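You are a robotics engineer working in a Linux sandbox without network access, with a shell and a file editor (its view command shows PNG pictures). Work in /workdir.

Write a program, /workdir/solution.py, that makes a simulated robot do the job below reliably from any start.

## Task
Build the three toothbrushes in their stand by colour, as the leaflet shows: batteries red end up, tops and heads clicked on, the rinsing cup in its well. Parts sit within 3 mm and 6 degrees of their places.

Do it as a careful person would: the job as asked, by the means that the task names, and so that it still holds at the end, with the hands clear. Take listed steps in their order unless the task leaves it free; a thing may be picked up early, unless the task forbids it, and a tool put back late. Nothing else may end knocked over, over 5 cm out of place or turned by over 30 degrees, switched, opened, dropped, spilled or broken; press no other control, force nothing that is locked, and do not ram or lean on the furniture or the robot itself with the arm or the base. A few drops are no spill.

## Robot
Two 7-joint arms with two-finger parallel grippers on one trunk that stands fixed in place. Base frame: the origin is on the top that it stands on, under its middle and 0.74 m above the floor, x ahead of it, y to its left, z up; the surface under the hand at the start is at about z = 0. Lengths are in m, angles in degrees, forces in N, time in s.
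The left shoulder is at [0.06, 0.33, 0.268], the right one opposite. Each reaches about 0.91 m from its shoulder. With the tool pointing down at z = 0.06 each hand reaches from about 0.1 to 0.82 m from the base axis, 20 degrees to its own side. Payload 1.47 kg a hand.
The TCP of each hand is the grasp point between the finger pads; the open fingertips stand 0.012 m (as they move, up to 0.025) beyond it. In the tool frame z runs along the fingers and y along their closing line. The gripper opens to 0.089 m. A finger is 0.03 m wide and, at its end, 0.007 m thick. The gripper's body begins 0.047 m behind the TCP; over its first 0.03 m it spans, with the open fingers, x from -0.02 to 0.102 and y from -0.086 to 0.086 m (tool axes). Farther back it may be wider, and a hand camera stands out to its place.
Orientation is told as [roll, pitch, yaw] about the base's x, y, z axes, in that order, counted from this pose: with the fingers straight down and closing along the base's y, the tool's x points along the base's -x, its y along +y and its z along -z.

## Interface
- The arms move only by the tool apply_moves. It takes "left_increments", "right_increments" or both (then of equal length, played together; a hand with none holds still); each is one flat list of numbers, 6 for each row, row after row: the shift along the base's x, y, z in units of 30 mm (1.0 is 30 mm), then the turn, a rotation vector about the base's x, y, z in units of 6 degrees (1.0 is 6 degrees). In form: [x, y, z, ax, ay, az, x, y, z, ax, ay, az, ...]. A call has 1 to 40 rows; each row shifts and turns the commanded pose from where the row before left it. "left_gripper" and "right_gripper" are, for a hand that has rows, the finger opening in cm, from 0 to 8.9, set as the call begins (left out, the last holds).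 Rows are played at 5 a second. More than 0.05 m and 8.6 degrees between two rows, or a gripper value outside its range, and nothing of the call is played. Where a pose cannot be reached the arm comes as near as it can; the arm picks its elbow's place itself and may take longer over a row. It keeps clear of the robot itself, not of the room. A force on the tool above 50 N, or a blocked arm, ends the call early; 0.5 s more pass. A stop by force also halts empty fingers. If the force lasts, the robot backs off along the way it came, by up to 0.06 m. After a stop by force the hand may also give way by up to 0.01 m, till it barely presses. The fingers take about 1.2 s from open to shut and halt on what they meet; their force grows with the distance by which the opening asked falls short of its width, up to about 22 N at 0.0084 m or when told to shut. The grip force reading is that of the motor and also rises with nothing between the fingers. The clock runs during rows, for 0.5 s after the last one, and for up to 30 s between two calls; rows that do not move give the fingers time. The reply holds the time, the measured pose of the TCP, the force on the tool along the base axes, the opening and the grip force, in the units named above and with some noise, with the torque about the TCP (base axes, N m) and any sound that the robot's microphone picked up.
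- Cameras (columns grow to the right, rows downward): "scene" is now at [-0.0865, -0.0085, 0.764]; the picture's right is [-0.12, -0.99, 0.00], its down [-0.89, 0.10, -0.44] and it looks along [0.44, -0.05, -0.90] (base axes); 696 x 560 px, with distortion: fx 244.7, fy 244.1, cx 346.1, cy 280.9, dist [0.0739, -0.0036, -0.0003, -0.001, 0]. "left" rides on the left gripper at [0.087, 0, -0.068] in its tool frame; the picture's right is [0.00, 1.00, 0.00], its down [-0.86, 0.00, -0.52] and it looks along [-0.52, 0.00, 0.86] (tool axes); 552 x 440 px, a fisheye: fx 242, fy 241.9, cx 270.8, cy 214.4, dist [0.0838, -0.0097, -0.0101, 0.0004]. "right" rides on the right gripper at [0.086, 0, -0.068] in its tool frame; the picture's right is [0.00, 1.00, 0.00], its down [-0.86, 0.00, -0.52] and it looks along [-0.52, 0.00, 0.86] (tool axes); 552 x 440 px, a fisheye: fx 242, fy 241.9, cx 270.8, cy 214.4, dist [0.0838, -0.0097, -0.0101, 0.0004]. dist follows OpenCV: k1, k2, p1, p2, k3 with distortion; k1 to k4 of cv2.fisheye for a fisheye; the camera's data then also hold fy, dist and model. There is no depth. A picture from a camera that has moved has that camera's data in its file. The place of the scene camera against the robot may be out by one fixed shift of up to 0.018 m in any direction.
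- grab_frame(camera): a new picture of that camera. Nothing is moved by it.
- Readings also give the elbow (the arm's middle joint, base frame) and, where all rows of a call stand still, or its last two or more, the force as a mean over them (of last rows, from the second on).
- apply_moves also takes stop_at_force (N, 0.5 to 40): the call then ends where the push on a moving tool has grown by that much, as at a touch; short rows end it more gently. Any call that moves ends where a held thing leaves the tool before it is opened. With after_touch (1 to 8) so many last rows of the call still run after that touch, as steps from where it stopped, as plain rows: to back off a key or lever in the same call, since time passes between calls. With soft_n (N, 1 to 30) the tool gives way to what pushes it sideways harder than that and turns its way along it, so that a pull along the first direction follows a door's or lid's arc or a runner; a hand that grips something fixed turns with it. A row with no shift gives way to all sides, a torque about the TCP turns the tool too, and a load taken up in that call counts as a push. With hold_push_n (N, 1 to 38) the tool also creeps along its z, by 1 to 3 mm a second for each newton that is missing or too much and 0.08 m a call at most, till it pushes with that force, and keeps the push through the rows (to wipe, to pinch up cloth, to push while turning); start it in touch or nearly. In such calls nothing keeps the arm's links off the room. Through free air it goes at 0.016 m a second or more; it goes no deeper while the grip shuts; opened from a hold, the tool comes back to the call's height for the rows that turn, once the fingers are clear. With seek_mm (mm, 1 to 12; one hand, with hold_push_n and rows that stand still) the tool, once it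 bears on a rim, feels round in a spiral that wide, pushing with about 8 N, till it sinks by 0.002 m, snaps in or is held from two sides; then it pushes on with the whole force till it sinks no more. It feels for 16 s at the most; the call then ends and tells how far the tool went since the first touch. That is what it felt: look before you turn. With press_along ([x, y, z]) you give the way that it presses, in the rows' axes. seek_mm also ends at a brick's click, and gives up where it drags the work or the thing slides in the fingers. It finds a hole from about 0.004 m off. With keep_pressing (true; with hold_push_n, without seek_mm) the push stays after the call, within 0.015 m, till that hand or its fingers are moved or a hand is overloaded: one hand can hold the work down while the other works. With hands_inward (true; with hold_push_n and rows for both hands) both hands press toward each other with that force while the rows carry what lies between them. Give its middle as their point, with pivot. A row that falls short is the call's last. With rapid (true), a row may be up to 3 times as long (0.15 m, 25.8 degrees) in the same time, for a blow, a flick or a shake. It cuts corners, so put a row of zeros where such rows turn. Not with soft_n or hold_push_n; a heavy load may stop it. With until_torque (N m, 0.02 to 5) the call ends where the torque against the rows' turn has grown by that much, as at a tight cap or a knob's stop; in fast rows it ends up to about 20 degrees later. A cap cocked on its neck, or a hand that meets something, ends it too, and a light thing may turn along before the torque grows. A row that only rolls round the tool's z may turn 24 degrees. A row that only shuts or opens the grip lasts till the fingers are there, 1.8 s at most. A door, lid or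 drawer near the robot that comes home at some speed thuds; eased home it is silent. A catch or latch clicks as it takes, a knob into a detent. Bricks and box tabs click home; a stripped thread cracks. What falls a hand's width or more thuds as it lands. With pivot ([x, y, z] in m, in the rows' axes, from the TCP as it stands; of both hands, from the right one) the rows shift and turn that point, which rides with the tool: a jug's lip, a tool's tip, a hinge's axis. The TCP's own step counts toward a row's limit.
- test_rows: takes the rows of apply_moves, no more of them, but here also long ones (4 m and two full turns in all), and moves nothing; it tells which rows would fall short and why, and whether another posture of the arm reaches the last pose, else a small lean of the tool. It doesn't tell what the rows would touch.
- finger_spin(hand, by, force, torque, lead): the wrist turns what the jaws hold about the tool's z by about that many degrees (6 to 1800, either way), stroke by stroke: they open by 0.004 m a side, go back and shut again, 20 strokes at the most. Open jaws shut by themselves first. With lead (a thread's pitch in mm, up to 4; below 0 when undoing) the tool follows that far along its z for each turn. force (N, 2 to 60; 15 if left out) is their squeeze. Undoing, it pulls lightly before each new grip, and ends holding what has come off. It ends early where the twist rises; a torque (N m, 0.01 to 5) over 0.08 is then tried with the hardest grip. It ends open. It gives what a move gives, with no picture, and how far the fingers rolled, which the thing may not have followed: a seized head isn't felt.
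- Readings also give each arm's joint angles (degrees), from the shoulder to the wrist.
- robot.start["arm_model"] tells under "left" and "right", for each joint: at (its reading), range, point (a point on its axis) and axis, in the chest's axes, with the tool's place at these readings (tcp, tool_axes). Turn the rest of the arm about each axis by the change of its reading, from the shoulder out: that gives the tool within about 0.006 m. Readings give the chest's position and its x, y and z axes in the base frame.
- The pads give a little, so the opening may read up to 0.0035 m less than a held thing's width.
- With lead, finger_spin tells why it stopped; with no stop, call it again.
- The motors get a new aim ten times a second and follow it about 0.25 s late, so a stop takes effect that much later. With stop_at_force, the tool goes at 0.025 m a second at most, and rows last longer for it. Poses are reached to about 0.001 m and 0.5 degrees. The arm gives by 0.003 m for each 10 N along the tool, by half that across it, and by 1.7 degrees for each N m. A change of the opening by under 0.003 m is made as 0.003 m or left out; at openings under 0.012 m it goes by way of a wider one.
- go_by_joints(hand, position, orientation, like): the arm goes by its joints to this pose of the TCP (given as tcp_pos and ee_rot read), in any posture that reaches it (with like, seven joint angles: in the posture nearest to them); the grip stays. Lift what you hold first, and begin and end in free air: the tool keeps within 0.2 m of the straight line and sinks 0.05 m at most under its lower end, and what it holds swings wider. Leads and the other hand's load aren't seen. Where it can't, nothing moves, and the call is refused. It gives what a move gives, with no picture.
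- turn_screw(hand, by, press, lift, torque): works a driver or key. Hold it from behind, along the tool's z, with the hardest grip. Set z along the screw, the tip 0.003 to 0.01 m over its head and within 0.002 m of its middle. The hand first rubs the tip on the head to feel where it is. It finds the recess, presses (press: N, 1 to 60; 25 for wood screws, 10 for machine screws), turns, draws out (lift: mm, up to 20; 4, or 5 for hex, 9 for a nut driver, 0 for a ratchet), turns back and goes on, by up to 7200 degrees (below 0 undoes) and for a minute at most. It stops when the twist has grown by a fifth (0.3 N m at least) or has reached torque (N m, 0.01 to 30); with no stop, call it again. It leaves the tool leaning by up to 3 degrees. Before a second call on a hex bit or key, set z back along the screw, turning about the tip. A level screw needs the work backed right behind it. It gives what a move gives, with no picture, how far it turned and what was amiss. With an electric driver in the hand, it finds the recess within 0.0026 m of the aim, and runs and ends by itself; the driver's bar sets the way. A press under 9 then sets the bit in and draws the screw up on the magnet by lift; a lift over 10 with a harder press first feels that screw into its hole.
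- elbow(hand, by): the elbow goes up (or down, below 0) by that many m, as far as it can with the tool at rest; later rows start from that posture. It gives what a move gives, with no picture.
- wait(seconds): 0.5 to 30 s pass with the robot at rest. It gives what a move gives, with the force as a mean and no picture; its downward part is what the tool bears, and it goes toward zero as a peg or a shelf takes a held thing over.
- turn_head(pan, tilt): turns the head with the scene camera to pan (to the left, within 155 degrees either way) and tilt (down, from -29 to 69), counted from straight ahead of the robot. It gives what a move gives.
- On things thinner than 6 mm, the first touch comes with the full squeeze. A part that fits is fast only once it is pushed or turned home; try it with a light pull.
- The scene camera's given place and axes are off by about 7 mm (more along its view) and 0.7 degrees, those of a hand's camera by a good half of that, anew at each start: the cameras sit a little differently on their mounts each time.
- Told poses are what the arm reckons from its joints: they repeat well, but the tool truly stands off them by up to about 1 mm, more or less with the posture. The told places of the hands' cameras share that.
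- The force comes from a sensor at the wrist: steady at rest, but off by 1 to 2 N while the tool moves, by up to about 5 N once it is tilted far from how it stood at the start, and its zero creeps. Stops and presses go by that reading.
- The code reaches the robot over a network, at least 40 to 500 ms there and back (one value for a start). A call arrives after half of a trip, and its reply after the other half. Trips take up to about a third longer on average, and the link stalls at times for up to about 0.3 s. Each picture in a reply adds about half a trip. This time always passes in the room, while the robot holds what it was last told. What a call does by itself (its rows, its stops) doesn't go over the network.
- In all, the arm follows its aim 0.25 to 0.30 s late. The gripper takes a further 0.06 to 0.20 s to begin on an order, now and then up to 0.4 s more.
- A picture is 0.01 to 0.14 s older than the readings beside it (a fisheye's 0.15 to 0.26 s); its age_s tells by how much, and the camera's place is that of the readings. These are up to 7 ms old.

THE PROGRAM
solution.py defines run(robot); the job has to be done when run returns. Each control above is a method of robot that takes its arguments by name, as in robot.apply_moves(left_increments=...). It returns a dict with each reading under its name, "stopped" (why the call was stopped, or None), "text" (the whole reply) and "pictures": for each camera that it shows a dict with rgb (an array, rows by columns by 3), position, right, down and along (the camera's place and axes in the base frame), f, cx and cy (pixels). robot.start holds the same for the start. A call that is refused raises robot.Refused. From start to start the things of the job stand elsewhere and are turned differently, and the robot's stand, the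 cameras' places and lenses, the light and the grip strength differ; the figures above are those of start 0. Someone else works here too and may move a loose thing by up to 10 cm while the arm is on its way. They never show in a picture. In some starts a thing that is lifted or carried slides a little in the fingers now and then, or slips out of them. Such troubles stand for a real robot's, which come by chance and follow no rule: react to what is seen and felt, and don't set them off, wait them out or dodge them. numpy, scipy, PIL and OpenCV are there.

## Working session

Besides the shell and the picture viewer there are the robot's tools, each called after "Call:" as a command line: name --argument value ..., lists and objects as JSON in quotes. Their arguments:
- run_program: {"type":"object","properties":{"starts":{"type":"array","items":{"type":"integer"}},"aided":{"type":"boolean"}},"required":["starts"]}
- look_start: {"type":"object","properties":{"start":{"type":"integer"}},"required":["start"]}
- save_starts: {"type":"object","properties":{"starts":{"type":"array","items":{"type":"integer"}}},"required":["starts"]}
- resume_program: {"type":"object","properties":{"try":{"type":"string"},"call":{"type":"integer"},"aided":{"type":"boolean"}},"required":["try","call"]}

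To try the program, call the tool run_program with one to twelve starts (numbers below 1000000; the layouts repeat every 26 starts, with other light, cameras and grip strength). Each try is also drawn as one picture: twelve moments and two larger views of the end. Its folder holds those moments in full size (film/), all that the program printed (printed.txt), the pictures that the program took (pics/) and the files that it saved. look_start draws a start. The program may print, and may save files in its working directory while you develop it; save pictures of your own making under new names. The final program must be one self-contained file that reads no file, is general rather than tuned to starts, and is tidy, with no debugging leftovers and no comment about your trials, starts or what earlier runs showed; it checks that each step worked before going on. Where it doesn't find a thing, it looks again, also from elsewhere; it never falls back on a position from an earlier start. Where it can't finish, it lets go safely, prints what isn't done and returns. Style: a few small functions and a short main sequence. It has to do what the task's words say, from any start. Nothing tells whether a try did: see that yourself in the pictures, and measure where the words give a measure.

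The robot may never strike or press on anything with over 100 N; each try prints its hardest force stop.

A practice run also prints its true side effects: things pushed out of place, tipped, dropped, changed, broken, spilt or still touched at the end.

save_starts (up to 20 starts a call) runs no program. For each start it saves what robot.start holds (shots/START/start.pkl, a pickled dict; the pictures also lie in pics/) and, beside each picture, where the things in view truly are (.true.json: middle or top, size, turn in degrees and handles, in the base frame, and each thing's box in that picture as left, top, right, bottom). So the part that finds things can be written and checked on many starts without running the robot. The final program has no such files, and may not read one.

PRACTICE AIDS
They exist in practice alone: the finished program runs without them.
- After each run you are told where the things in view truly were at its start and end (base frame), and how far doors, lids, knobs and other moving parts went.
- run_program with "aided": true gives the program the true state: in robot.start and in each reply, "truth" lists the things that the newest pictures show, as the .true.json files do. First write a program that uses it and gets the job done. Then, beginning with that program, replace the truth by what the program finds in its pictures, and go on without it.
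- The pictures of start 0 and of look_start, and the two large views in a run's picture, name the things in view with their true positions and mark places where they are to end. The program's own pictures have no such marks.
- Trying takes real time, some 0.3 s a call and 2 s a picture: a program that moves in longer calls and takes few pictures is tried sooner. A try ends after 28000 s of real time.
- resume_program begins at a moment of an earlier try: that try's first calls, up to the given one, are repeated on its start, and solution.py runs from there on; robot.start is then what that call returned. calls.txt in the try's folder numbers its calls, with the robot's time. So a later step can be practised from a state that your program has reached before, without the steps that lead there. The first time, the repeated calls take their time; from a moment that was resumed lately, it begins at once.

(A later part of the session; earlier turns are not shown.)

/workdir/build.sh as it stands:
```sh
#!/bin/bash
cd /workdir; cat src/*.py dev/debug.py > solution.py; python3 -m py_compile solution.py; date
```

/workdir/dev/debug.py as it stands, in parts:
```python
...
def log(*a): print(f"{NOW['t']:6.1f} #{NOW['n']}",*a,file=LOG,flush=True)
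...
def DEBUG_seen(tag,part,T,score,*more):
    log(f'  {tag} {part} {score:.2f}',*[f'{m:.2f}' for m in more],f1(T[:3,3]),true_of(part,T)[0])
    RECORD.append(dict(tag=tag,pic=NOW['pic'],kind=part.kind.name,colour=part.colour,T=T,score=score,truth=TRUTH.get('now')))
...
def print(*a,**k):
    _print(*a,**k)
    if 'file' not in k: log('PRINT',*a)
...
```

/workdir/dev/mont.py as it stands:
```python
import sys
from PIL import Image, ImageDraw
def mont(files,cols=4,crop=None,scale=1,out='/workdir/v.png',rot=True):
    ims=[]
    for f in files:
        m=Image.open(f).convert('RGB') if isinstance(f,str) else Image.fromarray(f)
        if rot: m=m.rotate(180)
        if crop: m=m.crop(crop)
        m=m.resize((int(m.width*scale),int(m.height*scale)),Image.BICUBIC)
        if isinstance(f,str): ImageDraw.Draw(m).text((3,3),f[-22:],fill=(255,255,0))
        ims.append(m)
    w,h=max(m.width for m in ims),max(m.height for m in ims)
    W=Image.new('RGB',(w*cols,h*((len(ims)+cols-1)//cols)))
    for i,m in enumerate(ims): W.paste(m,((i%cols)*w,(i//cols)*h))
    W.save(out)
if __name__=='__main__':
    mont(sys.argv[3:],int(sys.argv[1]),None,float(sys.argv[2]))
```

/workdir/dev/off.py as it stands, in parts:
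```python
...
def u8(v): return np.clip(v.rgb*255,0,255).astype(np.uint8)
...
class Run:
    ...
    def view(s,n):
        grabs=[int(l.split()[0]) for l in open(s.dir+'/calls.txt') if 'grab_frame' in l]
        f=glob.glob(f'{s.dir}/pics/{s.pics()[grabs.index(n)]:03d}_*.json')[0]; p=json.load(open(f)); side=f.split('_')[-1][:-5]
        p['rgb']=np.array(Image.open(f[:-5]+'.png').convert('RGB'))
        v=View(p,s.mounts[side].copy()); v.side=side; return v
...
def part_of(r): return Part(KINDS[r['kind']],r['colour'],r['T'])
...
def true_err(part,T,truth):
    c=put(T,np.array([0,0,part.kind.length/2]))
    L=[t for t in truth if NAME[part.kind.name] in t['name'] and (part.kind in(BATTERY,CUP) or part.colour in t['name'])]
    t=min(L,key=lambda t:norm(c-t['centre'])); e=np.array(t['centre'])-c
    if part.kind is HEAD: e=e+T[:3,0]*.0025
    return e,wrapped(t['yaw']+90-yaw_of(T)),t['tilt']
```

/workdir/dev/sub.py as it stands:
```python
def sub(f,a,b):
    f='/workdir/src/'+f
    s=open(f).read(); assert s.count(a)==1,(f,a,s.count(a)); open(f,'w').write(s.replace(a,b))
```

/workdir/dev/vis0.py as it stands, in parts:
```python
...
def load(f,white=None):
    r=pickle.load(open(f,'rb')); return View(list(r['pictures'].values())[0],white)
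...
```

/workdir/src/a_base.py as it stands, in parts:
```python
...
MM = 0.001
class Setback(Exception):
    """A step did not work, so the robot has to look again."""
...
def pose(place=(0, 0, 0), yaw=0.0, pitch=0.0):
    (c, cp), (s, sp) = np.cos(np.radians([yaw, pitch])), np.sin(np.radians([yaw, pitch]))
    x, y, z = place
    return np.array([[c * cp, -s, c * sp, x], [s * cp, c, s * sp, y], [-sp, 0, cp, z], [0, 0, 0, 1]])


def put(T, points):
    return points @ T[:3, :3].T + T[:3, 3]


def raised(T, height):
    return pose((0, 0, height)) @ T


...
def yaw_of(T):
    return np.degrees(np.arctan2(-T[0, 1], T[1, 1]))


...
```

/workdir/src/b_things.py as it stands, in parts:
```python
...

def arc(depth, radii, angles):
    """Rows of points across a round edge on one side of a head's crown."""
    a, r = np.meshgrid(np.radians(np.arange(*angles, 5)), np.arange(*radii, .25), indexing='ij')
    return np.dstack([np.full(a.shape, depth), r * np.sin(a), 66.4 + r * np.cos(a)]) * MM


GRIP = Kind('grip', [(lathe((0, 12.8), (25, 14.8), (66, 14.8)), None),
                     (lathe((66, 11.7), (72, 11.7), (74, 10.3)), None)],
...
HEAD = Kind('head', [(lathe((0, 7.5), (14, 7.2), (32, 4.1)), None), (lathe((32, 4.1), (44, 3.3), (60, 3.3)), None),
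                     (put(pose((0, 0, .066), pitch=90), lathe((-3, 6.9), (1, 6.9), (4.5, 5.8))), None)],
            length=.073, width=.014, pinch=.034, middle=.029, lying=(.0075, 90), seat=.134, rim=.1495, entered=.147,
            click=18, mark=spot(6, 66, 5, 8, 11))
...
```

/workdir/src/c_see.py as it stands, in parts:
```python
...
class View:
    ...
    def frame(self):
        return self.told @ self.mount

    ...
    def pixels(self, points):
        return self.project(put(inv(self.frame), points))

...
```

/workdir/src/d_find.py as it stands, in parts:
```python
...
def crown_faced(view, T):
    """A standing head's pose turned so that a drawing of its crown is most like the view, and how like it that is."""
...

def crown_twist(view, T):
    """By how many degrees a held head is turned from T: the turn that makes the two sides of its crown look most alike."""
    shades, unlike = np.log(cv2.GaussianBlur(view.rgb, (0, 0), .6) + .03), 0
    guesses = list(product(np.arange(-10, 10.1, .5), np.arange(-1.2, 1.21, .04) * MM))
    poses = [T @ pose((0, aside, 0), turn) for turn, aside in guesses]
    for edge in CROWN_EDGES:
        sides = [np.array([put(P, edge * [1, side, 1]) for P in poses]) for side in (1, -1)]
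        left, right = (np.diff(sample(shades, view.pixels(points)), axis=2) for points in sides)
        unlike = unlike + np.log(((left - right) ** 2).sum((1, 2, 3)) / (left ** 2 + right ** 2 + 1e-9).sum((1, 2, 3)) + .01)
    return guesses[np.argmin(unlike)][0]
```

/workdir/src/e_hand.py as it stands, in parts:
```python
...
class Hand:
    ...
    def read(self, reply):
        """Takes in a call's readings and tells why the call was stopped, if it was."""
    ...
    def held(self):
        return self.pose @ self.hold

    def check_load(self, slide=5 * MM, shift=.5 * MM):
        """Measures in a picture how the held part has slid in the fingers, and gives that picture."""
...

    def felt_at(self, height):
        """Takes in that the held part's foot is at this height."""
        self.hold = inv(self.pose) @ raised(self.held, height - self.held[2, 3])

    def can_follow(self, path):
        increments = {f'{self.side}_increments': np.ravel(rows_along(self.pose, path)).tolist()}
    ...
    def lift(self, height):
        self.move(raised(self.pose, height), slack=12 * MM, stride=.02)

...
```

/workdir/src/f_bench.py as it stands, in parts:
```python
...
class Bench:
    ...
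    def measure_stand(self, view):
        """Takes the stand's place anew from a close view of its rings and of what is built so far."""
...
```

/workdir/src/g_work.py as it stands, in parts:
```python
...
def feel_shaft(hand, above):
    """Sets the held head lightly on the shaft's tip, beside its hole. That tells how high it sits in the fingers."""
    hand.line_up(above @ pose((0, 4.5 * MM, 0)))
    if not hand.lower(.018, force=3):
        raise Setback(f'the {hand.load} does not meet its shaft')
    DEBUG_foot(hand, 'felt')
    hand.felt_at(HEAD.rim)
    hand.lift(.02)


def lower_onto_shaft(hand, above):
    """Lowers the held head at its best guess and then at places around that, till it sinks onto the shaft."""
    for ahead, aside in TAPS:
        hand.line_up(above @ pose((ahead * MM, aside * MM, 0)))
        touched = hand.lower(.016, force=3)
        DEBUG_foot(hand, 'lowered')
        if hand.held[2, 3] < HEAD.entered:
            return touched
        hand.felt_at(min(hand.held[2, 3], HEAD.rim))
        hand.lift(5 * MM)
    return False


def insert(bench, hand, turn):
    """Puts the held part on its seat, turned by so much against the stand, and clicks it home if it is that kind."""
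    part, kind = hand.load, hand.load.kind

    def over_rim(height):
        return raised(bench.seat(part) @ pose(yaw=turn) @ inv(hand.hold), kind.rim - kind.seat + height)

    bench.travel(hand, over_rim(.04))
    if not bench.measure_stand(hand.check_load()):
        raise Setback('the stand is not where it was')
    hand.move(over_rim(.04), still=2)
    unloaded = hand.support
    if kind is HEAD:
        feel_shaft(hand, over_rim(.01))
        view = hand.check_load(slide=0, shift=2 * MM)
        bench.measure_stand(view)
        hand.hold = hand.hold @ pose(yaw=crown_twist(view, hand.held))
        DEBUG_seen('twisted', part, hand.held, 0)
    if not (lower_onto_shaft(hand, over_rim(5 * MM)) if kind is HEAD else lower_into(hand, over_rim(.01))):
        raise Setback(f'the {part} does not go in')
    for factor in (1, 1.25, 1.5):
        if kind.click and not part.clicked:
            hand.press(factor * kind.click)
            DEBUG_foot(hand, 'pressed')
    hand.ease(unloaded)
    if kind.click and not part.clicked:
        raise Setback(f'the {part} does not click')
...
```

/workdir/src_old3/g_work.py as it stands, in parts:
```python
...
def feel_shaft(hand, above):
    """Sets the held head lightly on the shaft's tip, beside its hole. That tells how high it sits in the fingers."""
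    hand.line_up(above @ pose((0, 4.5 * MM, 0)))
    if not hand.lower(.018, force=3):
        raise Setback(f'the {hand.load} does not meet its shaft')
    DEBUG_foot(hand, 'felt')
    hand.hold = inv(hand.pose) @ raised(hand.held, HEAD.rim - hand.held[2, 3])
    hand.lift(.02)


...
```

```bash
cd /workdir/dev && cat t32.py t31.py | head -50; cat > t37.py <<'EOF'
from off import *
ims=[]
for run,n in (('034_start71',929),('034_start69',984),('034_start63',1048),('034_start63',1008)):
    R=Run(run); v=R.view(n); r=[r for r in R.rec if r['pic']==n and r['tag']=='over'][0]; t=[r for r in R.rec if r['pic']==n and r['tag']=='twisted'][0]
    T=t['T']; part=part_of(t); e,dy,tilt=true_err(part,T,t['truth']); print(run,n,dy,e,yaw_of(inv(r['hand'])@T))
    c=v.pixels(put(T,np.array([[0,0,.064]])))[0]; s=45
    im=cv2.getRectSubPix(u8(v),(2*s,2*s),tuple(c)); im=cv2.resize(im,None,fx=5,fy=5,interpolation=cv2.INTER_CUBIC)
    ims.append(im.copy())
mont(ims,2)
EOF
python3 t37.py
```

```text
exec(open('t31.py').read().split("dy=np.array")[0])
P=ringpts([-10,-9.5,-9],[5,5.5,6,6.5,7],range(2,90,3))
E=np.array([est(o,P,'med',.15) for o in D]); e=E[:,0]-np.array([o['dy'] for o in D]); ims=[]
for i in np.argsort(-abs(e))[:8]:
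    o=D[i]; v=o['v']; c=v.pixels(put(o['T'],np.array([[0,0,.066]])))[0].astype(int); im=cv2.resize(np.clip(v.rgb**.6*255,0,255).astype(np.uint8)[c[1]-35:c[1]+35,c[0]-35:c[0]+35],None,fx=5,fy=5,interpolation=cv2.INTER_CUBIC)
    print(o['dy'],E[i]); ims.append(im)
mont(ims,4)
from off import *
D=pickle.load(open('held_heads.pkl','rb'))
def ringpts(xs,rs,angs): return np.array([(x,r*np.sin(a),66.4+r*np.cos(a)) for x in xs for r in rs for a in np.radians(angs)])*MM
for o in D: o['v']=View(o['picture'],o['mount'].copy())
def est(o,P,mode,k):
    v=o['v']; T=o['T']
    L=np.log(cv2.GaussianBlur(v.rgb.mean(2),(0,0),.7)+.03)
    C=cv2.GaussianBlur(v.rgb/(v.rgb.sum(2,keepdims=True)+.05),(0,0),.8)
    def pair(img,P,X): return (sample(img,v.pixels(put(X,P*[1,s,1]))).reshape(len(P),-1) for s in (1,-1))
    def asym(img,P,X):
        a,b=pair(img,P,X); return ((a-b)**2).sum()
    def rob(img,P,X):
        a,b=pair(img,P,X); d=a-b
        if mode=='med': d=d-np.median(d)
        return np.mean(np.log(1+(d/k)**2))
    disc=ringpts([2],np.arange(3,8.1,.5),range(40,141,10))
    ys=np.arange(-1.5,1.51,.05); y=ys[np.argmin([asym(C,disc,T@pose((0,y*MM,0))) for y in ys])]
    turns=np.arange(-10,10.1,.5)
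    c=np.array([rob(L,P,T@pose((.002,y*MM,0),t)@pose((-.002,0,0))) for t in turns])
    return turns[np.argmin(c)],c.min()/np.median(c)
dy=np.array([o['dy'] for o in D]); big=abs(dy)>2.5
print(dy[big])
for name,P in dict(a=ringpts([-10,-9,-8],np.arange(4.5,8.1,.5),range(2,70,4)),b=ringpts([-10,-9,-8,-7,-6],[5,6,6.5,7],range(2,90,4)),c=ringpts([-10,-9,-8,-7,-6,-5],[5,5.5,6,6.5],range(2,70,4)),d=ringpts([-10,-9.5,-9],[5,5.5,6,6.5,7],range(2,90,3))).items():
  for mode,k in (('',.05),('',.15),('med',.05),('med',.15),('med',.4)):
    E=np.array([est(o,P,mode,k) for o in D]); e=E[:,0]-dy; ok=E[:,1]<.75
    print(name,mode,k,'mean',e.mean().round(1),np.percentile(abs(e),[50,90,97,100]),E[big,0],E[big,1],'| gated',ok.sum(),np.percentile(abs(e[ok]),[50,90,100]))
034_start71 929 5.962549498468093 [-0. -0.  0.] 176.4382075133908
034_start69 984 -5.923331495350681 [ 0.  0. -0.] 175.12276876876356
034_start63 1048 -3.6131110392480537 [ 0.  0. -0.] -176.1865182746717
034_start63 1008 0.686005148261529 [ 0. -0.  0.] 179.61347303837084
```

View /workdir/v.png

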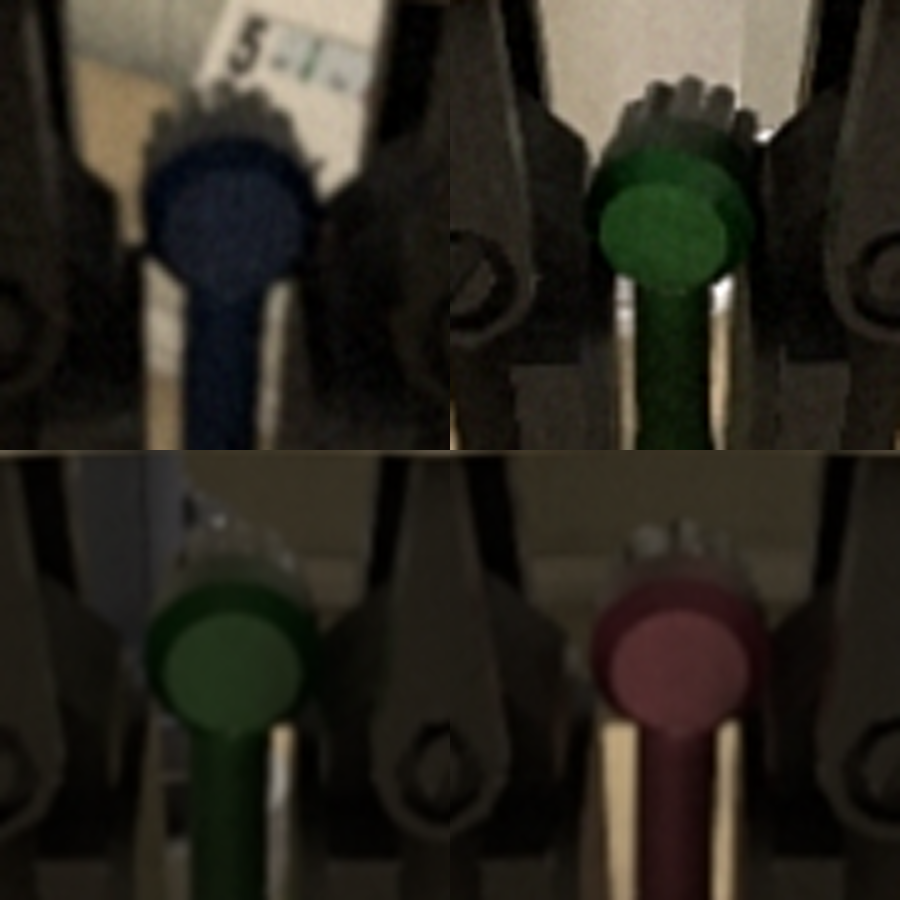

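```bash
cd /workdir/dev && cat > t38.py <<'EOF'
from off import *
rows=[]
for d in sorted(glob.glob('/workdir/runs/0[123]*_start*')):
    if int(d.split('/')[-1][:3])<17 or not os.path.exists(d+'/record.pkl'): continue
    rec=pickle.load(open(d+'/record.pkl','rb'))['record']; last=None
    for i,r in enumerate(rec):
        if r.get('kind')!='head' or not r.get('truth'): continue
        if r['tag']=='relocated': last=r
        if r['tag']=='over' and last is not None:
            p=part_of(r); e0,d0,_=true_err(p,last['T'],last['truth']); e,dy,tilt=true_err(p,r['T'],r['truth'])
            nxt=[q for q in rec[i+1:i+5] if q['tag']=='over']
            felt=(nxt[0]['hold'][2,3]-r['hold'][2,3])*1e3 if nxt else np.nan
            d2=true_err(p,nxt[0]['T'],nxt[0]['truth'])[1] if nxt else np.nan
            rows.append((d.split('/')[-1],r['pic'],d0,dy,d2,*(r['hand'][:3,:3].T@e*1e3),felt,tilt)); last=None
print(len(rows))
A=np.array([r[2:] for r in rows])
for r in rows:
    if abs(r[3]-r[2])>1.8 or abs(r[4]-r[2])>1.8 or abs(r[8])>1.8 or abs(r[7])>1.8: print(r[0],r[1],'pick %.1f over %.1f %.1f | e %.1f %.1f %.1f felt %.1f tilt %d'%r[2:])
print(np.nanpercentile(A[:,6],[2,10,50,90,98]),np.percentile(abs(A[:,0]),[50,90,98,100]))
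EOF
python3 t38.py
```

```text
148
017_start3 672 pick 0.8 over 2.6 2.6 | e 0.7 -0.4 -1.9 felt -2.2 tilt 0
026_start26 531 pick 0.7 over 0.8 3.3 | e 1.2 0.5 -0.4 felt -2.1 tilt 1
030_start47 827 pick 0.2 over -0.8 -0.8 | e -0.3 -0.2 -2.0 felt -2.6 tilt 0
030_start48 777 pick -0.0 over 0.4 0.4 | e -1.0 0.2 -1.4 felt -2.1 tilt 0
031_start59 688 pick -0.5 over -5.0 -4.5 | e -1.7 -0.4 -2.6 felt -3.3 tilt 0
032_start57 513 pick 0.7 over 1.1 2.6 | e -0.1 0.8 -0.1 felt -2.1 tilt 0
033_start57 773 pick -0.4 over -1.8 -1.5 | e -0.2 0.4 -2.0 felt -2.0 tilt 0
033_start65 827 pick -1.7 over -9.1 -9.1 | e -1.8 -0.1 -2.1 felt -2.4 tilt 1
034_start57 712 pick -0.2 over -0.5 -1.0 | e 0.3 0.2 -2.4 felt -2.4 tilt 0
034_start69 974 pick -1.5 over -10.4 -10.9 | e -0.2 0.1 -3.6 felt -3.5 tilt 2
034_start70 923 pick 0.2 over -0.4 0.1 | e -1.4 -0.1 -1.8 felt -1.8 tilt 0
[-2.42 -0.96 -0.51 -0.3  -0.08] [0.39 1.07 2.99 7.66]
```

```bash
cd /workdir/dev && cat >> t38.py <<'EOF'
print(np.sort(A[:,6]).round(1))
F=[]
for d in sorted(glob.glob('/workdir/runs/03*_start*')):
    rec=pickle.load(open(d+'/record.pkl','rb'))['record']
    for i,r in enumerate(rec):
        if r.get('kind')=='head' and r['tag']=='faced' and int(d.split('/')[-1][:3])>=31:
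            F.append((r['score'],true_err(part_of(r),r['T'],r['truth'])[1]))
F=np.array(F)
for lo,hi in((0,.45),(.45,.6),(.6,.75),(.75,.9),(.9,1)): print(lo,hi,np.sort(F[(F[:,0]>lo)&(F[:,0]<=hi),1]).round(0))
print([(r[0],r[1],round(r[2],1)) for r in rows if abs(r[2])>2.2])
EOF
python3 t38.py | tail -n +13
```

```text
[-2.42 -0.96 -0.51 -0.3  -0.08] [0.39 1.07 2.99 7.66]
[-3.5 -3.3 -2.6 -2.4 -2.4 -2.2 -2.1 -2.1 -2.1 -2.  -1.8 -1.8 -1.7 -1.2 -1.1 -0.9 -0.9 -0.9 -0.8 -0.8 -0.8 -0.8 -0.8 -0.8 -0.8 -0.8 -0.8 -0.7 -0.7 -0.7 -0.7 -0.7 -0.7 -0.7 -0.7 -0.7 -0.7 -0.7 -0.7 -0.7 -0.7 -0.7 -0.7
 -0.7 -0.7 -0.7 -0.7 -0.7 -0.7 -0.7 -0.7 -0.6 -0.6 -0.6 -0.6 -0.6 -0.6 -0.6 -0.6 -0.6 -0.6 -0.6 -0.6 -0.6 -0.6 -0.6 -0.6 -0.6 -0.6 -0.6 -0.5 -0.5 -0.5 -0.5 -0.5 -0.5 -0.5 -0.5 -0.5 -0.5 -0.5 -0.5 -0.5 -0.5 -0.5 -0.5
 -0.5 -0.5 -0.5 -0.5 -0.4 -0.4 -0.4 -0.4 -0.4 -0.4 -0.4 -0.4 -0.4 -0.4 -0.4 -0.4 -0.4 -0.4 -0.4 -0.4 -0.4 -0.4 -0.4 -0.4 -0.4 -0.4 -0.4 -0.4 -0.4 -0.4 -0.4 -0.4 -0.4 -0.4 -0.4 -0.3 -0.3 -0.3 -0.3 -0.3 -0.3 -0.3 -0.3
 -0.3 -0.3 -0.3 -0.3 -0.3 -0.3 -0.2 -0.2 -0.2 -0.2 -0.2 -0.2 -0.2 -0.1 -0.1 -0.1 -0.   0.5  1. ]
0 0.45 [-4. -1. -0. -0.  0.  0.  1.]
0.45 0.6 [-4.  4.  4.  5.]
0.6 0.75 [-1. -0.  2.]
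0.75 0.9 [-1. -0.  0.  0.  1.  2.]
0.9 1 [-3. -3. -2. -2. -2. -2. -1. -1. -1. -1. -1. -1. -1. -0. -0. -0.  0.  1.  1.  1.  1.  2.  3.  3.  3.  5.]
[('030_start47', 745, np.float64(7.7)), ('030_start48', 736, np.float64(3.0)), ('030_start50', 692, np.float64(3.1)), ('031_start60', 958, np.float64(3.5)), ('033_start59', 1050, np.float64(-2.6))]
```

```bash
cd /workdir/dev && cat > t39.py <<'EOF'
from off import *
F=[];D=[]
for d in sorted(glob.glob('/workdir/runs/0[23]*_start*')):
    if not os.path.exists(d+'/record.pkl') or int(d.split('/')[-1][:3])<24: continue
    R=Run(d.split('/')[-1])
    for i,r in enumerate(R.rec):
        if r.get('kind')=='head' and r['tag']=='faced' and r['truth']:
            v=R.view(r['pic']); T0=R.rec[i-1]['T']; T,s=crown_faced(v,T0); p=part_of(r)
            dy=true_err(p,T,r['truth'])[1]; x,y,z=put(inv(T@pose(yaw=dy)),v.frame[:3,3])
            F.append((int(d.split('/')[-1][:3]),int(d.split('start')[1]),r['pic'],np.degrees(np.arctan2(y,-x)),np.hypot(x,y)*1e3,z*1e3,s,dy))
            D.append(dict(picture=v.picture,mount=v.mount,T=T0,true=yaw_of(T)+dy,colour=r['colour']))
pickle.dump(D,open('faced_heads.pkl','wb'))
F=np.array(F); F=F[np.argsort(abs(F[:,3]))]
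for f in F: print('%d_%d #%d side %.0f r %.0f z %.0f score %.2f err %.1f'%tuple(f))
EOF
python3 t39.py
```

```text
Traceback (most recent call last):
  File "/workdir/dev/t39.py", line 8, in <module>
    v=R.view(r['pic']); T0=R.rec[i-1]['T']; T,s=crown_faced(v,T0); p=part_of(r)
  File "/workdir/dev/off.py", line 41, in view
    f=glob.glob(f'{s.dir}/pics/{s.pics()[grabs.index(n)]:03d}_*.json')[0]; p=json.load(open(f)); side=f.split('_')[-1][:-5]
                                         ~~~~~~~~~~~^^^
ValueError: 937 is not in list
```

```bash
cd /workdir/dev && sed -i "s/            v=R.view(r\['pic'\]); T0=/            try: v=R.view(r['pic'])\n            except Exception: continue\n            T0=/" t39.py && python3 t39.py
```

```text
31_60 #941 side 1 r 140 z 195 score 0.96 err 3.5
34_71 #1055 side 1 r 86 z 190 score 0.86 err -0.7
33_64 #783 side 1 r 132 z 181 score 0.31 err -0.5
31_46 #931 side 1 r 139 z 187 score 0.92 err -2.2
33_64 #886 side -1 r 132 z 182 score 0.36 err 0.1
33_64 #811 side -1 r 132 z 182 score 0.39 err -0.1
34_71 #901 side 2 r 133 z 185 score 0.71 err 1.9
33_64 #872 side -2 r 131 z 181 score 0.36 err 0.9
33_59 #1032 side 3 r 140 z 190 score 0.94 err -2.6
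31_57 #886 side -3 r 135 z 187 score 0.86 err 0.4
31_44 #806 side 3 r 138 z 192 score 0.96 err -1.1
33_64 #858 side 3 r 132 z 182 score 0.32 err 0.2
33_64 #1008 side 3 r 132 z 181 score 0.75 err -1.0
33_64 #797 side -3 r 131 z 181 score 0.43 err -0.1
31_59 #866 side 4 r 139 z 190 score 0.94 err -1.7
34_68 #850 side 4 r 132 z 182 score 0.98 err 2.2
33_65 #810 side 5 r 136 z 187 score 0.94 err -1.7
31_56 #880 side 6 r 131 z 175 score 0.96 err 1.5
30_47 #675 side 7 r 141 z 193 score 0.96 err -1.3
34_63 #1386 side 11 r 135 z 228 score 0.47 err 3.6
32_59 #596 side -14 r 130 z 183 score 0.97 err -0.2
30_43 #655 side -17 r 128 z 179 score 0.98 err 1.3
30_47 #650 side 22 r 140 z 187 score 0.95 err 0.6
30_47 #658 side -25 r 141 z 193 score 0.95 err -2.0
30_47 #727 side 31 r 141 z 188 score 0.94 err 2.8
30_47 #666 side 44 r 140 z 187 score 0.95 err 3.0
34_71 #892 side -52 r 138 z 189 score 0.82 err 0.1
31_60 #932 side -53 r 134 z 191 score 0.98 err -0.0
30_47 #683 side 62 r 138 z 188 score 0.97 err -0.1
34_63 #1547 side 64 r 136 z 181 score 0.91 err 0.6
33_64 #865 side -87 r 131 z 181 score 0.96 err -0.8
30_43 #646 side -88 r 138 z 187 score 0.97 err -1.4
31_46 #922 side 88 r 137 z 188 score 0.98 err -0.7
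33_64 #790 side -89 r 131 z 181 score 0.96 err -2.6
34_69 #957 side -89 r 135 z 193 score 0.95 err -1.5
30_47 #641 side 89 r 137 z 187 score 0.97 err 3.2
34_71 #1144 side 89 r 138 z 189 score 0.92 err -0.9
33_64 #818 side -90 r 132 z 181 score 0.95 err -1.0
33_64 #893 side -90 r 131 z 181 score 0.96 err -1.3
33_64 #879 side -90 r 131 z 181 score 0.96 err -0.7
33_64 #804 side -92 r 131 z 182 score 0.96 err -0.5
31_59 #857 side 94 r 131 z 183 score 0.97 err 2.9
34_63 #1464 side 95 r 136 z 221 score 0.56 err 4.8
34_63 #1304 side -95 r 136 z 262 score 0.77 err 1.0
34_57 #828 side 96 r 136 z 188 score 0.94 err 0.1
33_59 #1023 side 96 r 132 z 183 score 0.96 err 2.6
34_68 #842 side 97 r 131 z 183 score 0.87 err 1.7
34_70 #1083 side 97 r 132 z 180 score 0.94 err 1.0
31_56 #872 side 97 r 130 z 176 score 0.93 err 4.5
34_63 #1137 side 106 r 138 z 221 score 0.52 err 4.4
34_63 #1220 side -107 r 134 z 261 score 0.46 err -3.5
34_63 #888 side -109 r 135 z 221 score 0.35 err -3.5
34_63 #896 side 161 r 139 z 182 score 0.74 err -0.1
34_63 #978 side 171 r 149 z 181 score 0.77 err -0.1
```

```bash
cd /workdir && cp -r src src_old4 && cd dev && python3 - <<'EOF'
from sub import sub
import re
sub('g_work.py', """    hand.felt_at(HEAD.rim)
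    hand.lift(.02)""", """    hand.hold = inv(hand.pose) @ raised(hand.held, HEAD.rim - hand.held[2, 3])
    hand.lift(.02)""")
sub('g_work.py', """        hand.felt_at(min(hand.held[2, 3], HEAD.rim))
""", "")
sub('e_hand.py', """    def felt_at(self, height):
        \"\"\"Takes in that the held part's foot is at this height.\"\"\"
        self.hold = inv(self.pose) @ raised(self.held, height - self.held[2, 3])

""", "")
sub('g_work.py', """        view = hand.check_load(slide=0, shift=2 * MM)
        bench.measure_stand(view)
        hand.hold = hand.hold @ pose(yaw=crown_twist(view, hand.held))
        DEBUG_seen('twisted', part, hand.held, 0)
""", """        DEBUG_slid(hand, gripped)
        if hand.hold[2, 3] < gripped[2, 3] - 1.4 * MM:
            raise Setback(f'the {part} has slid in the fingers and may have turned')
        bench.measure_stand(hand.check_load(slide=0, shift=2 * MM))
""")
sub('g_work.py', "    part, kind = hand.load, hand.load.kind\n", "    part, kind, gripped = hand.load, hand.load.kind, hand.hold\n")
s=open('../src/d_find.py').read(); open('../src/d_find.py','w').write(s[:s.index('\n\ndef crown_twist')])
s=open('../src/b_things.py').read()
a,b=s.index('def arc('),s.index("GRIP = Kind"); s=s[:a]+s[b:]
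s=re.sub(r'CROWN_EDGES = .*\n','',s); open('../src/b_things.py','w').write(s)
open('debug.py','a').write("def DEBUG_slid(hand,g): log(f'  net slide {(hand.hold-g)[2,3]*1e3:.1f}')\n")
EOF
cd .. && tail -5 src/d_find.py && grep -n "arc\b\|CROWN" src/*.py | cut -c1-100; ./build.sh
```

```text
    start = min(np.outer(range(0, 360, 15), [1, 0, 0]), key=unlike)
    simplex = start + np.r_[np.zeros((1, 3)), np.diag([8, 1, 1])]
    best = minimize(unlike, start, method='Nelder-Mead', options={'initial_simplex': simplex, 'xatol': .1, 'fatol': 1})
    return T @ pose(yaw=best.x[0]), 1 - best.fun
src/b_things.py:41:CROWN = [(lathe((32, 4.1), (44, 2.1), (60, 2.1)), (1, 0)),     # a head's neck, d
src/d_find.py:171:    middle = put(T, CROWN[1][0].mean(0)[None])
src/d_find.py:179:        pieces = [(put(T @ pose(yaw=guess[0]), points), paint) for points, paint i
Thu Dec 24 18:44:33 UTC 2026
```

Call:
run_program --starts '[59,65,69,71,47,48,70,26]' --aided true

```text
start 59: the program ran to its end; ended at 1614 s after 955 calls; force stops 0; side effects: none; picture: runs/035_start59/film.png
truly, at the start (base frame, m): toothbrush stand middle [0.379, -0.165, 0.015], turned -164.0 degrees; rinsing cup middle [0.296, -0.53, 0.041], turned -140.0 degrees; blue brush grip middle [0.173, 0.225, 0.037], turned 125.0 degrees; battery middle [0.334, -0.339, 0.025], turned -34.0 degrees; pink brush grip middle [0.389, 0.078, 0.037], turned -15.0 degrees; battery middle [0.238, -0.44, 0.025], turned -83.0 degrees; green brush grip middle [0.265, 0.286, 0.037], turned 129.0 degrees; battery middle [0.212, -0.207, 0.025], turned 54.0 degrees; blue motor top middle [0.47, 0.2, 0.014], turned -3.0 degrees; blue brush head middle [0.462, -0.42, 0.054], turned -99.0 degrees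; pink motor top middle [0.306, -0.021, 0.037], turned -87.0 degrees; pink brush head middle [0.454, -0.47, 0.054], turned -99.0 degrees; green motor top middle [0.319, 0.035, 0.037], turned -76.0 degrees; green brush head middle [0.469, -0.371, 0.054], turned -99.0 degrees; leaflet middle [0.651, -0.159, 0.133], turned -86.0 degrees; parts block middle [0.436, -0.416, 0.016], turned -99.0 degrees
truly, at the end (base frame, m): toothbrush stand middle [0.379, -0.165, 0.015], turned -164.0 degrees; rinsing cup middle [0.293, -0.193, 0.051], turned -65.0 degrees; blue brush grip middle [0.474, -0.142, 0.047], turned -102.0 degrees; pink brush grip middle [0.417, -0.158, 0.047], turned -43.0 degrees; green brush grip middle [0.359, -0.175, 0.047], turned 129.0 degrees; blue motor top middle [0.474, -0.142, 0.113], turned -165.0 degrees; blue brush head middle [0.474, -0.14, 0.171], turned -163.0 degrees; pink motor top middle [0.417, -0.158, 0.113], turned -165.0 degrees; pink brush head middle [0.416, -0.156, 0.171], turned -162.0 degrees; green motor top middle [0.359, -0.175, 0.113], turned -163.0 degrees; green brush head middle [0.359, -0.173, 0.171], turned -164.0 degrees; parts block middle [0.435, -0.418, 0.016], turned -99.0 degrees
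the blue battery (red end up) slipped out of the fingers; looking again
the pink battery (red end up) slipped out of the fingers; looking again
the pink top slipped out of the fingers; looking again
the blue head has slid in the fingers and may have turned; looking again
the pink head does not go in; looking again
the toothbrushes are built and the cup is in its well

start 65: the program ran to its end; ended at 1489 s after 877 calls; force stops 0; side effects: none; picture: runs/035_start65/film.png
truly, at the start (base frame, m): toothbrush stand middle [0.231, -0.013, 0.015], turned -164.0 degrees; rinsing cup middle [0.147, -0.463, 0.041], turned -26.0 degrees; blue brush grip middle [0.385, 0.176, 0.037], turned -74.0 degrees; battery middle [0.187, -0.127, 0.025], turned 129.0 degrees; pink brush grip middle [0.403, 0.328, 0.037], turned 44.0 degrees; battery middle [0.386, -0.47, 0.025], turned 18.0 degrees; green brush grip middle [0.482, -0.125, 0.037], turned -173.0 degrees; battery middle [0.221, -0.389, 0.025], turned -31.0 degrees; blue motor top middle [0.483, 0.258, 0.014], turned 3.0 degrees; blue brush head middle [0.473, -0.287, 0.054], turned -95.0 degrees; pink motor top middle [0.461, 0.077, 0.014], turned -4.0 degrees; pink brush head middle [0.468, -0.337, 0.054], turned -95.0 degrees; green motor top middle [0.297, 0.166, 0.014], turned 62.0 degrees; green brush head middle [0.477, -0.237, 0.054], turned -95.0 degrees; parts block middle [0.447, -0.285, 0.016], turned -95.0 degrees; leaflet middle [0.652, -0.157, 0.133], turned -97.0 degrees
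truly, at the end (base frame, m): toothbrush stand middle [0.231, -0.014, 0.015], turned -164.0 degrees; rinsing cup middle [0.146, -0.043, 0.051], turned -83.0 degrees; blue brush grip middle [0.326, 0.009, 0.047], turned -103.0 degrees; pink brush grip middle [0.269, -0.007, 0.047], turned -21.0 degrees; green brush grip middle [0.211, -0.024, 0.047], turned -141.0 degrees; blue motor top middle [0.326, 0.009, 0.113], turned -163.0 degrees; blue brush head middle [0.325, 0.011, 0.171], turned -164.0 degrees; pink motor top middle [0.269, -0.007, 0.113], turned -162.0 degrees; pink brush head middle [0.268, -0.005, 0.171], turned -164.0 degrees; green motor top middle [0.211, -0.024, 0.113], turned -164.0 degrees; green brush head middle [0.211, -0.022, 0.171], turned -164.0 degrees; parts block middle [0.446, -0.285, 0.016], turned -95.0 degrees
the blue battery (red end up) slipped out of the fingers; looking again
the pink top slipped out of the fingers; looking again
the green head has slid in the fingers and may have turned; looking again
the toothbrushes are built and the cup is in its well

start 69: the program ran to its end; ended at 1222 s after 712 calls; force stops 0; side effects: none; picture: runs/035_start69/film.png
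truly, at the start (base frame, m): toothbrush stand middle [0.23, -0.027, 0.015], turned -37.0 degrees; rinsing cup middle [0.185, -0.378, 0.041], turned -91.0 degrees; blue brush grip middle [0.44, 0.195, 0.037], turned 126.0 degrees; battery middle [0.473, 0.06, 0.025], turned -56.0 degrees; pink brush grip middle [0.302, 0.299, 0.037], turned 150.0 degrees; battery middle [0.45, -0.11, 0.025], turned 64.0 degrees; green brush grip middle [0.483, -0.017, 0.037], turned -119.0 degrees; battery middle [0.467, -0.329, 0.025], turned -87.0 degrees; blue motor top middle [0.552, 0.199, 0.014], turned -98.0 degrees; blue brush head middle [0.439, -0.311, 0.054], turned -106.0 degrees; pink motor top middle [0.36, 0.129, 0.014], turned -167.0 degrees; pink brush head middle [0.426, -0.359, 0.054], turned -106.0 degrees; green motor top middle [0.372, 0.212, 0.014], turned -112.0 degrees; green brush head middle [0.453, -0.263, 0.054], turned -106.0 degrees; parts block middle [0.414, -0.304, 0.016], turned -106.0 degrees; leaflet middle [0.666, -0.09, 0.133], turned -87.0 degrees
truly, at the end (base frame, m): toothbrush stand middle [0.23, -0.027, 0.015], turned -37.0 degrees; rinsing cup middle [0.305, -0.078, 0.051], turned -84.0 degrees; blue brush grip middle [0.155, 0.034, 0.047], turned 83.0 degrees; pink brush grip middle [0.202, -0.002, 0.047], turned 83.0 degrees; green brush grip middle [0.25, -0.037, 0.047], turned -139.0 degrees; blue motor top middle [0.155, 0.034, 0.113], turned -36.0 degrees; blue brush head middle [0.154, 0.033, 0.171], turned -39.0 degrees; pink motor top middle [0.202, -0.002, 0.113], turned -36.0 degrees; pink brush head middle [0.201, -0.003, 0.171], turned -36.0 degrees; green motor top middle [0.25, -0.037, 0.113], turned -35.0 degrees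; green brush head middle [0.249, -0.038, 0.171], turned -36.0 degrees; parts block middle [0.414, -0.303, 0.016], turned -106.0 degrees
the blue head has slid in the fingers and may have turned; looking again
the toothbrushes are built and the cup is in its well

start 71: the program ran to its end; ended at 1466 s after 841 calls; force stops 0; side effects: none; picture: runs/035_start71/film.png
truly, at the start (base frame, m): toothbrush stand middle [0.273, 0.11, 0.015], turned 134.0 degrees; rinsing cup middle [0.135, -0.193, 0.041], turned 158.0 degrees; blue brush grip middle [0.453, 0.239, 0.037], turned -173.0 degrees; battery middle [0.292, -0.084, 0.025], turned -147.0 degrees; pink brush grip middle [0.192, 0.379, 0.037], turned -141.0 degrees; battery middle [0.238, -0.059, 0.025], turned -41.0 degrees; green brush grip middle [0.285, 0.316, 0.037], turned 105.0 degrees; battery middle [0.339, -0.292, 0.025], turned -5.0 degrees; blue motor top middle [0.416, 0.482, 0.014], turned -61.0 degrees; blue brush head middle [0.497, -0.168, 0.054], turned -96.0 degrees; pink motor top middle [0.391, 0.302, 0.014], turned 179.0 degrees; pink brush head middle [0.492, -0.218, 0.054], turned -96.0 degrees; green motor top middle [0.438, 0.415, 0.014], turned 89.0 degrees; green brush head middle [0.503, -0.119, 0.054], turned -96.0 degrees; parts block middle [0.471, -0.166, 0.016], turned -96.0 degrees; leaflet middle [0.66, 0.094, 0.133], turned -91.0 degrees
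truly, at the end (base frame, m): toothbrush stand middle [0.273, 0.11, 0.015], turned 134.0 degrees; rinsing cup middle [0.208, 0.172, 0.051], turned -63.0 degrees; blue brush grip middle [0.338, 0.037, 0.047], turned 156.0 degrees; pink brush grip middle [0.297, 0.08, 0.047], turned 154.0 degrees; green brush grip middle [0.255, 0.123, 0.047], turned 60.0 degrees; blue motor top middle [0.338, 0.037, 0.113], turned 135.0 degrees; blue brush head middle [0.339, 0.039, 0.171], turned 137.0 degrees; pink motor top middle [0.297, 0.08, 0.113], turned 133.0 degrees; pink brush head middle [0.298, 0.081, 0.171], turned 134.0 degrees; green motor top middle [0.255, 0.123, 0.113], turned 133.0 degrees; green brush head middle [0.257, 0.124, 0.171], turned 134.0 degrees
the pink top slipped out of the fingers; looking again
the blue head has slid in the fingers and may have turned; looking again
the toothbrushes are built and the cup is in its well

start 47: the program ran to its end; ended at 1761 s after 956 calls; force stops 0; side effects: none; picture: runs/035_start47/film.png
truly, at the start (base frame, m): toothbrush stand middle [0.235, -0.046, 0.015], turned 106.0 degrees; rinsing cup middle [0.264, -0.375, 0.041], turned 64.0 degrees; blue brush grip middle [0.428, 0.286, 0.037], turned 15.0 degrees; battery middle [0.376, -0.126, 0.025], turned -95.0 degrees; pink brush grip middle [0.487, 0.164, 0.037], turned 138.0 degrees; battery middle [0.388, -0.027, 0.025], turned 152.0 degrees; green brush grip middle [0.308, 0.388, 0.037], turned 119.0 degrees; battery middle [0.364, 0.081, 0.025], turned -160.0 degrees; blue motor top middle [0.415, 0.17, 0.037], turned -50.0 degrees; blue brush head middle [0.473, -0.304, 0.054], turned -98.0 degrees; pink motor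 top middle [0.452, 0.073, 0.014], turned -145.0 degrees; pink brush head middle [0.466, -0.354, 0.054], turned -98.0 degrees; green motor top middle [0.324, 0.237, 0.014], turned 1.0 degrees; green brush head middle [0.48, -0.255, 0.054], turned -98.0 degrees; leaflet middle [0.639, -0.028, 0.133], turned -85.0 degrees; parts block middle [0.447, -0.3, 0.016], turned -98.0 degrees
truly, at the end (base frame, m): toothbrush stand middle [0.235, -0.046, 0.015], turned 106.0 degrees; rinsing cup middle [0.207, 0.04, 0.051], turned 140.0 degrees; blue brush grip middle [0.257, -0.14, 0.047], turned 74.0 degrees; pink brush grip middle [0.242, -0.082, 0.047], turned 92.0 degrees; green brush grip middle [0.225, -0.024, 0.047], turned 45.0 degrees; blue motor top middle [0.257, -0.14, 0.113], turned 105.0 degrees; blue brush head middle [0.259, -0.14, 0.171], turned 106.0 degrees; pink motor top middle [0.242, -0.082, 0.113], turned 106.0 degrees; pink brush head middle [0.243, -0.082, 0.171], turned 106.0 degrees; green motor top middle [0.225, -0.024, 0.113], turned 107.0 degrees; green brush head middle [0.227, -0.024, 0.171], turned 101.0 degrees; parts block middle [0.446, -0.302, 0.016], turned -98.0 degrees
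the blue grip slipped out of the fingers; looking again
the green top slipped out of the fingers; looking again
the pink head has slid in the fingers and may have turned; looking again
the green head has slid in the fingers and may have turned; looking again
the toothbrushes are built and the cup is in its well

start 48: the program ran to its end; ended at 1602 s after 916 calls; force stops 0; side effects: none; picture: runs/035_start48/film.png
truly, at the start (base frame, m): toothbrush stand middle [0.234, 0.054, 0.015], turned -153.0 degrees; rinsing cup middle [0.243, -0.409, 0.041], turned -134.0 degrees; blue brush grip middle [0.49, 0.265, 0.037], turned 84.0 degrees; battery middle [0.401, -0.001, 0.025], turned -96.0 degrees; pink brush grip middle [0.414, 0.157, 0.037], turned 19.0 degrees; battery middle [0.23, -0.185, 0.025], turned -110.0 degrees; green brush grip middle [0.432, -0.06, 0.037], turned 148.0 degrees; battery middle [0.172, -0.165, 0.025], turned 72.0 degrees; blue motor top middle [0.451, 0.379, 0.014], turned 13.0 degrees; blue brush head middle [0.437, -0.217, 0.054], turned -102.0 degrees; pink motor top middle [0.27, 0.211, 0.014], turned -1.0 degrees; pink brush head middle [0.427, -0.266, 0.054], turned -102.0 degrees; green motor top middle [0.321, 0.327, 0.014], turned 153.0 degrees; green brush head middle [0.447, -0.168, 0.054], turned -102.0 degrees; parts block middle [0.411, -0.212, 0.016], turned -102.0 degrees; leaflet middle [0.615, 0.012, 0.133], turned -85.0 degrees
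truly, at the end (base frame, m): toothbrush stand middle [0.234, 0.054, 0.015], turned -153.0 degrees; rinsing cup middle [0.155, 0.01, 0.051], turned 87.0 degrees; blue brush grip middle [0.323, 0.095, 0.047], turned 51.0 degrees; pink brush grip middle [0.27, 0.068, 0.047], turned 1.0 degrees; green brush grip middle [0.216, 0.041, 0.047], turned 129.0 degrees; blue motor top middle [0.323, 0.095, 0.113], turned -152.0 degrees; blue brush head middle [0.322, 0.097, 0.171], turned -152.0 degrees; pink motor top middle [0.27, 0.068, 0.113], turned -154.0 degrees; pink brush head middle [0.269, 0.07, 0.171], turned -152.0 degrees; green motor top middle [0.216, 0.041, 0.113], turned -154.0 degrees; green brush head middle [0.215, 0.042, 0.171], turned -153.0 degrees; parts block middle [0.41, -0.213, 0.016], turned -102.0 degrees
the green top slipped out of the fingers; looking again
the pink head has slid in the fingers and may have turned; looking again
the green head has slid in the fingers and may have turned; looking again
the green head has slid in the fingers and may have turned; looking again
the toothbrushes are built and the cup is in its well

start 70: the program ran to its end; ended at 1345 s after 774 calls; force stops 0; side effects: none; picture: runs/035_start70/film.png
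truly, at the start (base frame, m): toothbrush stand middle [0.321, -0.047, 0.015], turned -9.0 degrees; rinsing cup middle [0.219, -0.245, 0.041], turned -141.0 degrees; blue brush grip middle [0.414, 0.352, 0.037], turned 122.0 degrees; battery middle [0.262, -0.338, 0.025], turned 116.0 degrees; pink brush grip middle [0.316, 0.143, 0.037], turned -72.0 degrees; battery middle [0.239, -0.145, 0.025], turned 155.0 degrees; green brush grip middle [0.253, 0.179, 0.037], turned -2.0 degrees; battery middle [0.302, -0.263, 0.025], turned -178.0 degrees; blue motor top middle [0.484, 0.345, 0.014], turned 118.0 degrees; blue brush head middle [0.428, -0.264, 0.054], turned -95.0 degrees; pink motor top middle [0.335, 0.218, 0.014], turned 1.0 degrees; pink brush head middle [0.423, -0.314, 0.054], turned -95.0 degrees; green motor top middle [0.438, 0.172, 0.014], turned 60.0 degrees; green brush head middle [0.432, -0.214, 0.054], turned -95.0 degrees; leaflet middle [0.603, 0.066, 0.133], turned -93.0 degrees; parts block middle [0.401, -0.262, 0.016], turned -95.0 degrees
truly, at the end (base frame, m): toothbrush stand middle [0.321, -0.047, 0.015], turned -9.0 degrees; rinsing cup middle [0.411, -0.056, 0.051], turned -149.0 degrees; blue brush grip middle [0.226, -0.028, 0.047], turned 54.0 degrees; pink brush grip middle [0.285, -0.037, 0.047], turned -67.0 degrees; green brush grip middle [0.344, -0.046, 0.047], turned -11.0 degrees; blue motor top middle [0.226, -0.028, 0.113], turned -7.0 degrees; blue brush head middle [0.226, -0.03, 0.171], turned -8.0 degrees; pink motor top middle [0.285, -0.037, 0.113], turned -9.0 degrees; pink brush head middle [0.285, -0.038, 0.171], turned -8.0 degrees; green motor top middle [0.344, -0.046, 0.113], turned -10.0 degrees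; green brush head middle [0.344, -0.047, 0.171], turned -8.0 degrees; parts block middle [0.401, -0.262, 0.016], turned -95.0 degrees
the pink grip slipped out of the fingers; looking again
the pink top slipped out of the fingers; looking again
the toothbrushes are built and the cup is in its well

start 26: the program ran to its end; ended at 1204 s after 744 calls; force stops 0; side effects: none; picture: runs/035_start26/film.png
truly, at the start (base frame, m): toothbrush stand middle [0.217, 0.034, 0.015], turned -28.0 degrees; rinsing cup middle [0.231, -0.31, 0.041], turned 156.0 degrees; blue brush grip middle [0.46, 0.051, 0.037], turned 73.0 degrees; battery middle [0.287, -0.246, 0.025], turned -157.0 degrees; pink brush grip middle [0.343, 0.182, 0.037], turned 94.0 degrees; battery middle [0.354, -0.301, 0.025], turned 146.0 degrees; green brush grip middle [0.393, 0.086, 0.037], turned 117.0 degrees; battery middle [0.543, -0.172, 0.025], turned 138.0 degrees; blue motor top middle [0.285, 0.333, 0.014], turned -86.0 degrees; blue brush head middle [0.4, -0.176, 0.054], turned -89.0 degrees; pink motor top middle [0.457, 0.188, 0.014], turned -146.0 degrees; pink brush head middle [0.4, -0.226, 0.054], turned -89.0 degrees; green motor top middle [0.382, 0.363, 0.014], turned 50.0 degrees; green brush head middle [0.399, -0.126, 0.054], turned -89.0 degrees; leaflet middle [0.653, 0.074, 0.133], turned -89.0 degrees; parts block middle [0.373, -0.177, 0.016], turned -89.0 degrees
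truly, at the end (base frame, m): toothbrush stand middle [0.217, 0.034, 0.015], turned -28.0 degrees; rinsing cup middle [0.298, -0.004, 0.051], turned 156.0 degrees; blue brush grip middle [0.132, 0.083, 0.047], turned 33.0 degrees; pink brush grip middle [0.186, 0.055, 0.047], turned 52.0 degrees; green brush grip middle [0.239, 0.027, 0.047], turned 90.0 degrees; blue motor top middle [0.132, 0.083, 0.113], turned -27.0 degrees; blue brush head middle [0.132, 0.081, 0.171], turned -28.0 degrees; pink motor top middle [0.186, 0.055, 0.113], turned -28.0 degrees; pink brush head middle [0.185, 0.053, 0.171], turned -27.0 degrees; green motor top middle [0.239, 0.027, 0.113], turned -27.0 degrees; green brush head middle [0.238, 0.026, 0.171], turned -27.0 degrees
the blue top slipped out of the fingers; looking again
the green top slipped out of the fingers; looking again
the toothbrushes are built and the cup is in its well
```

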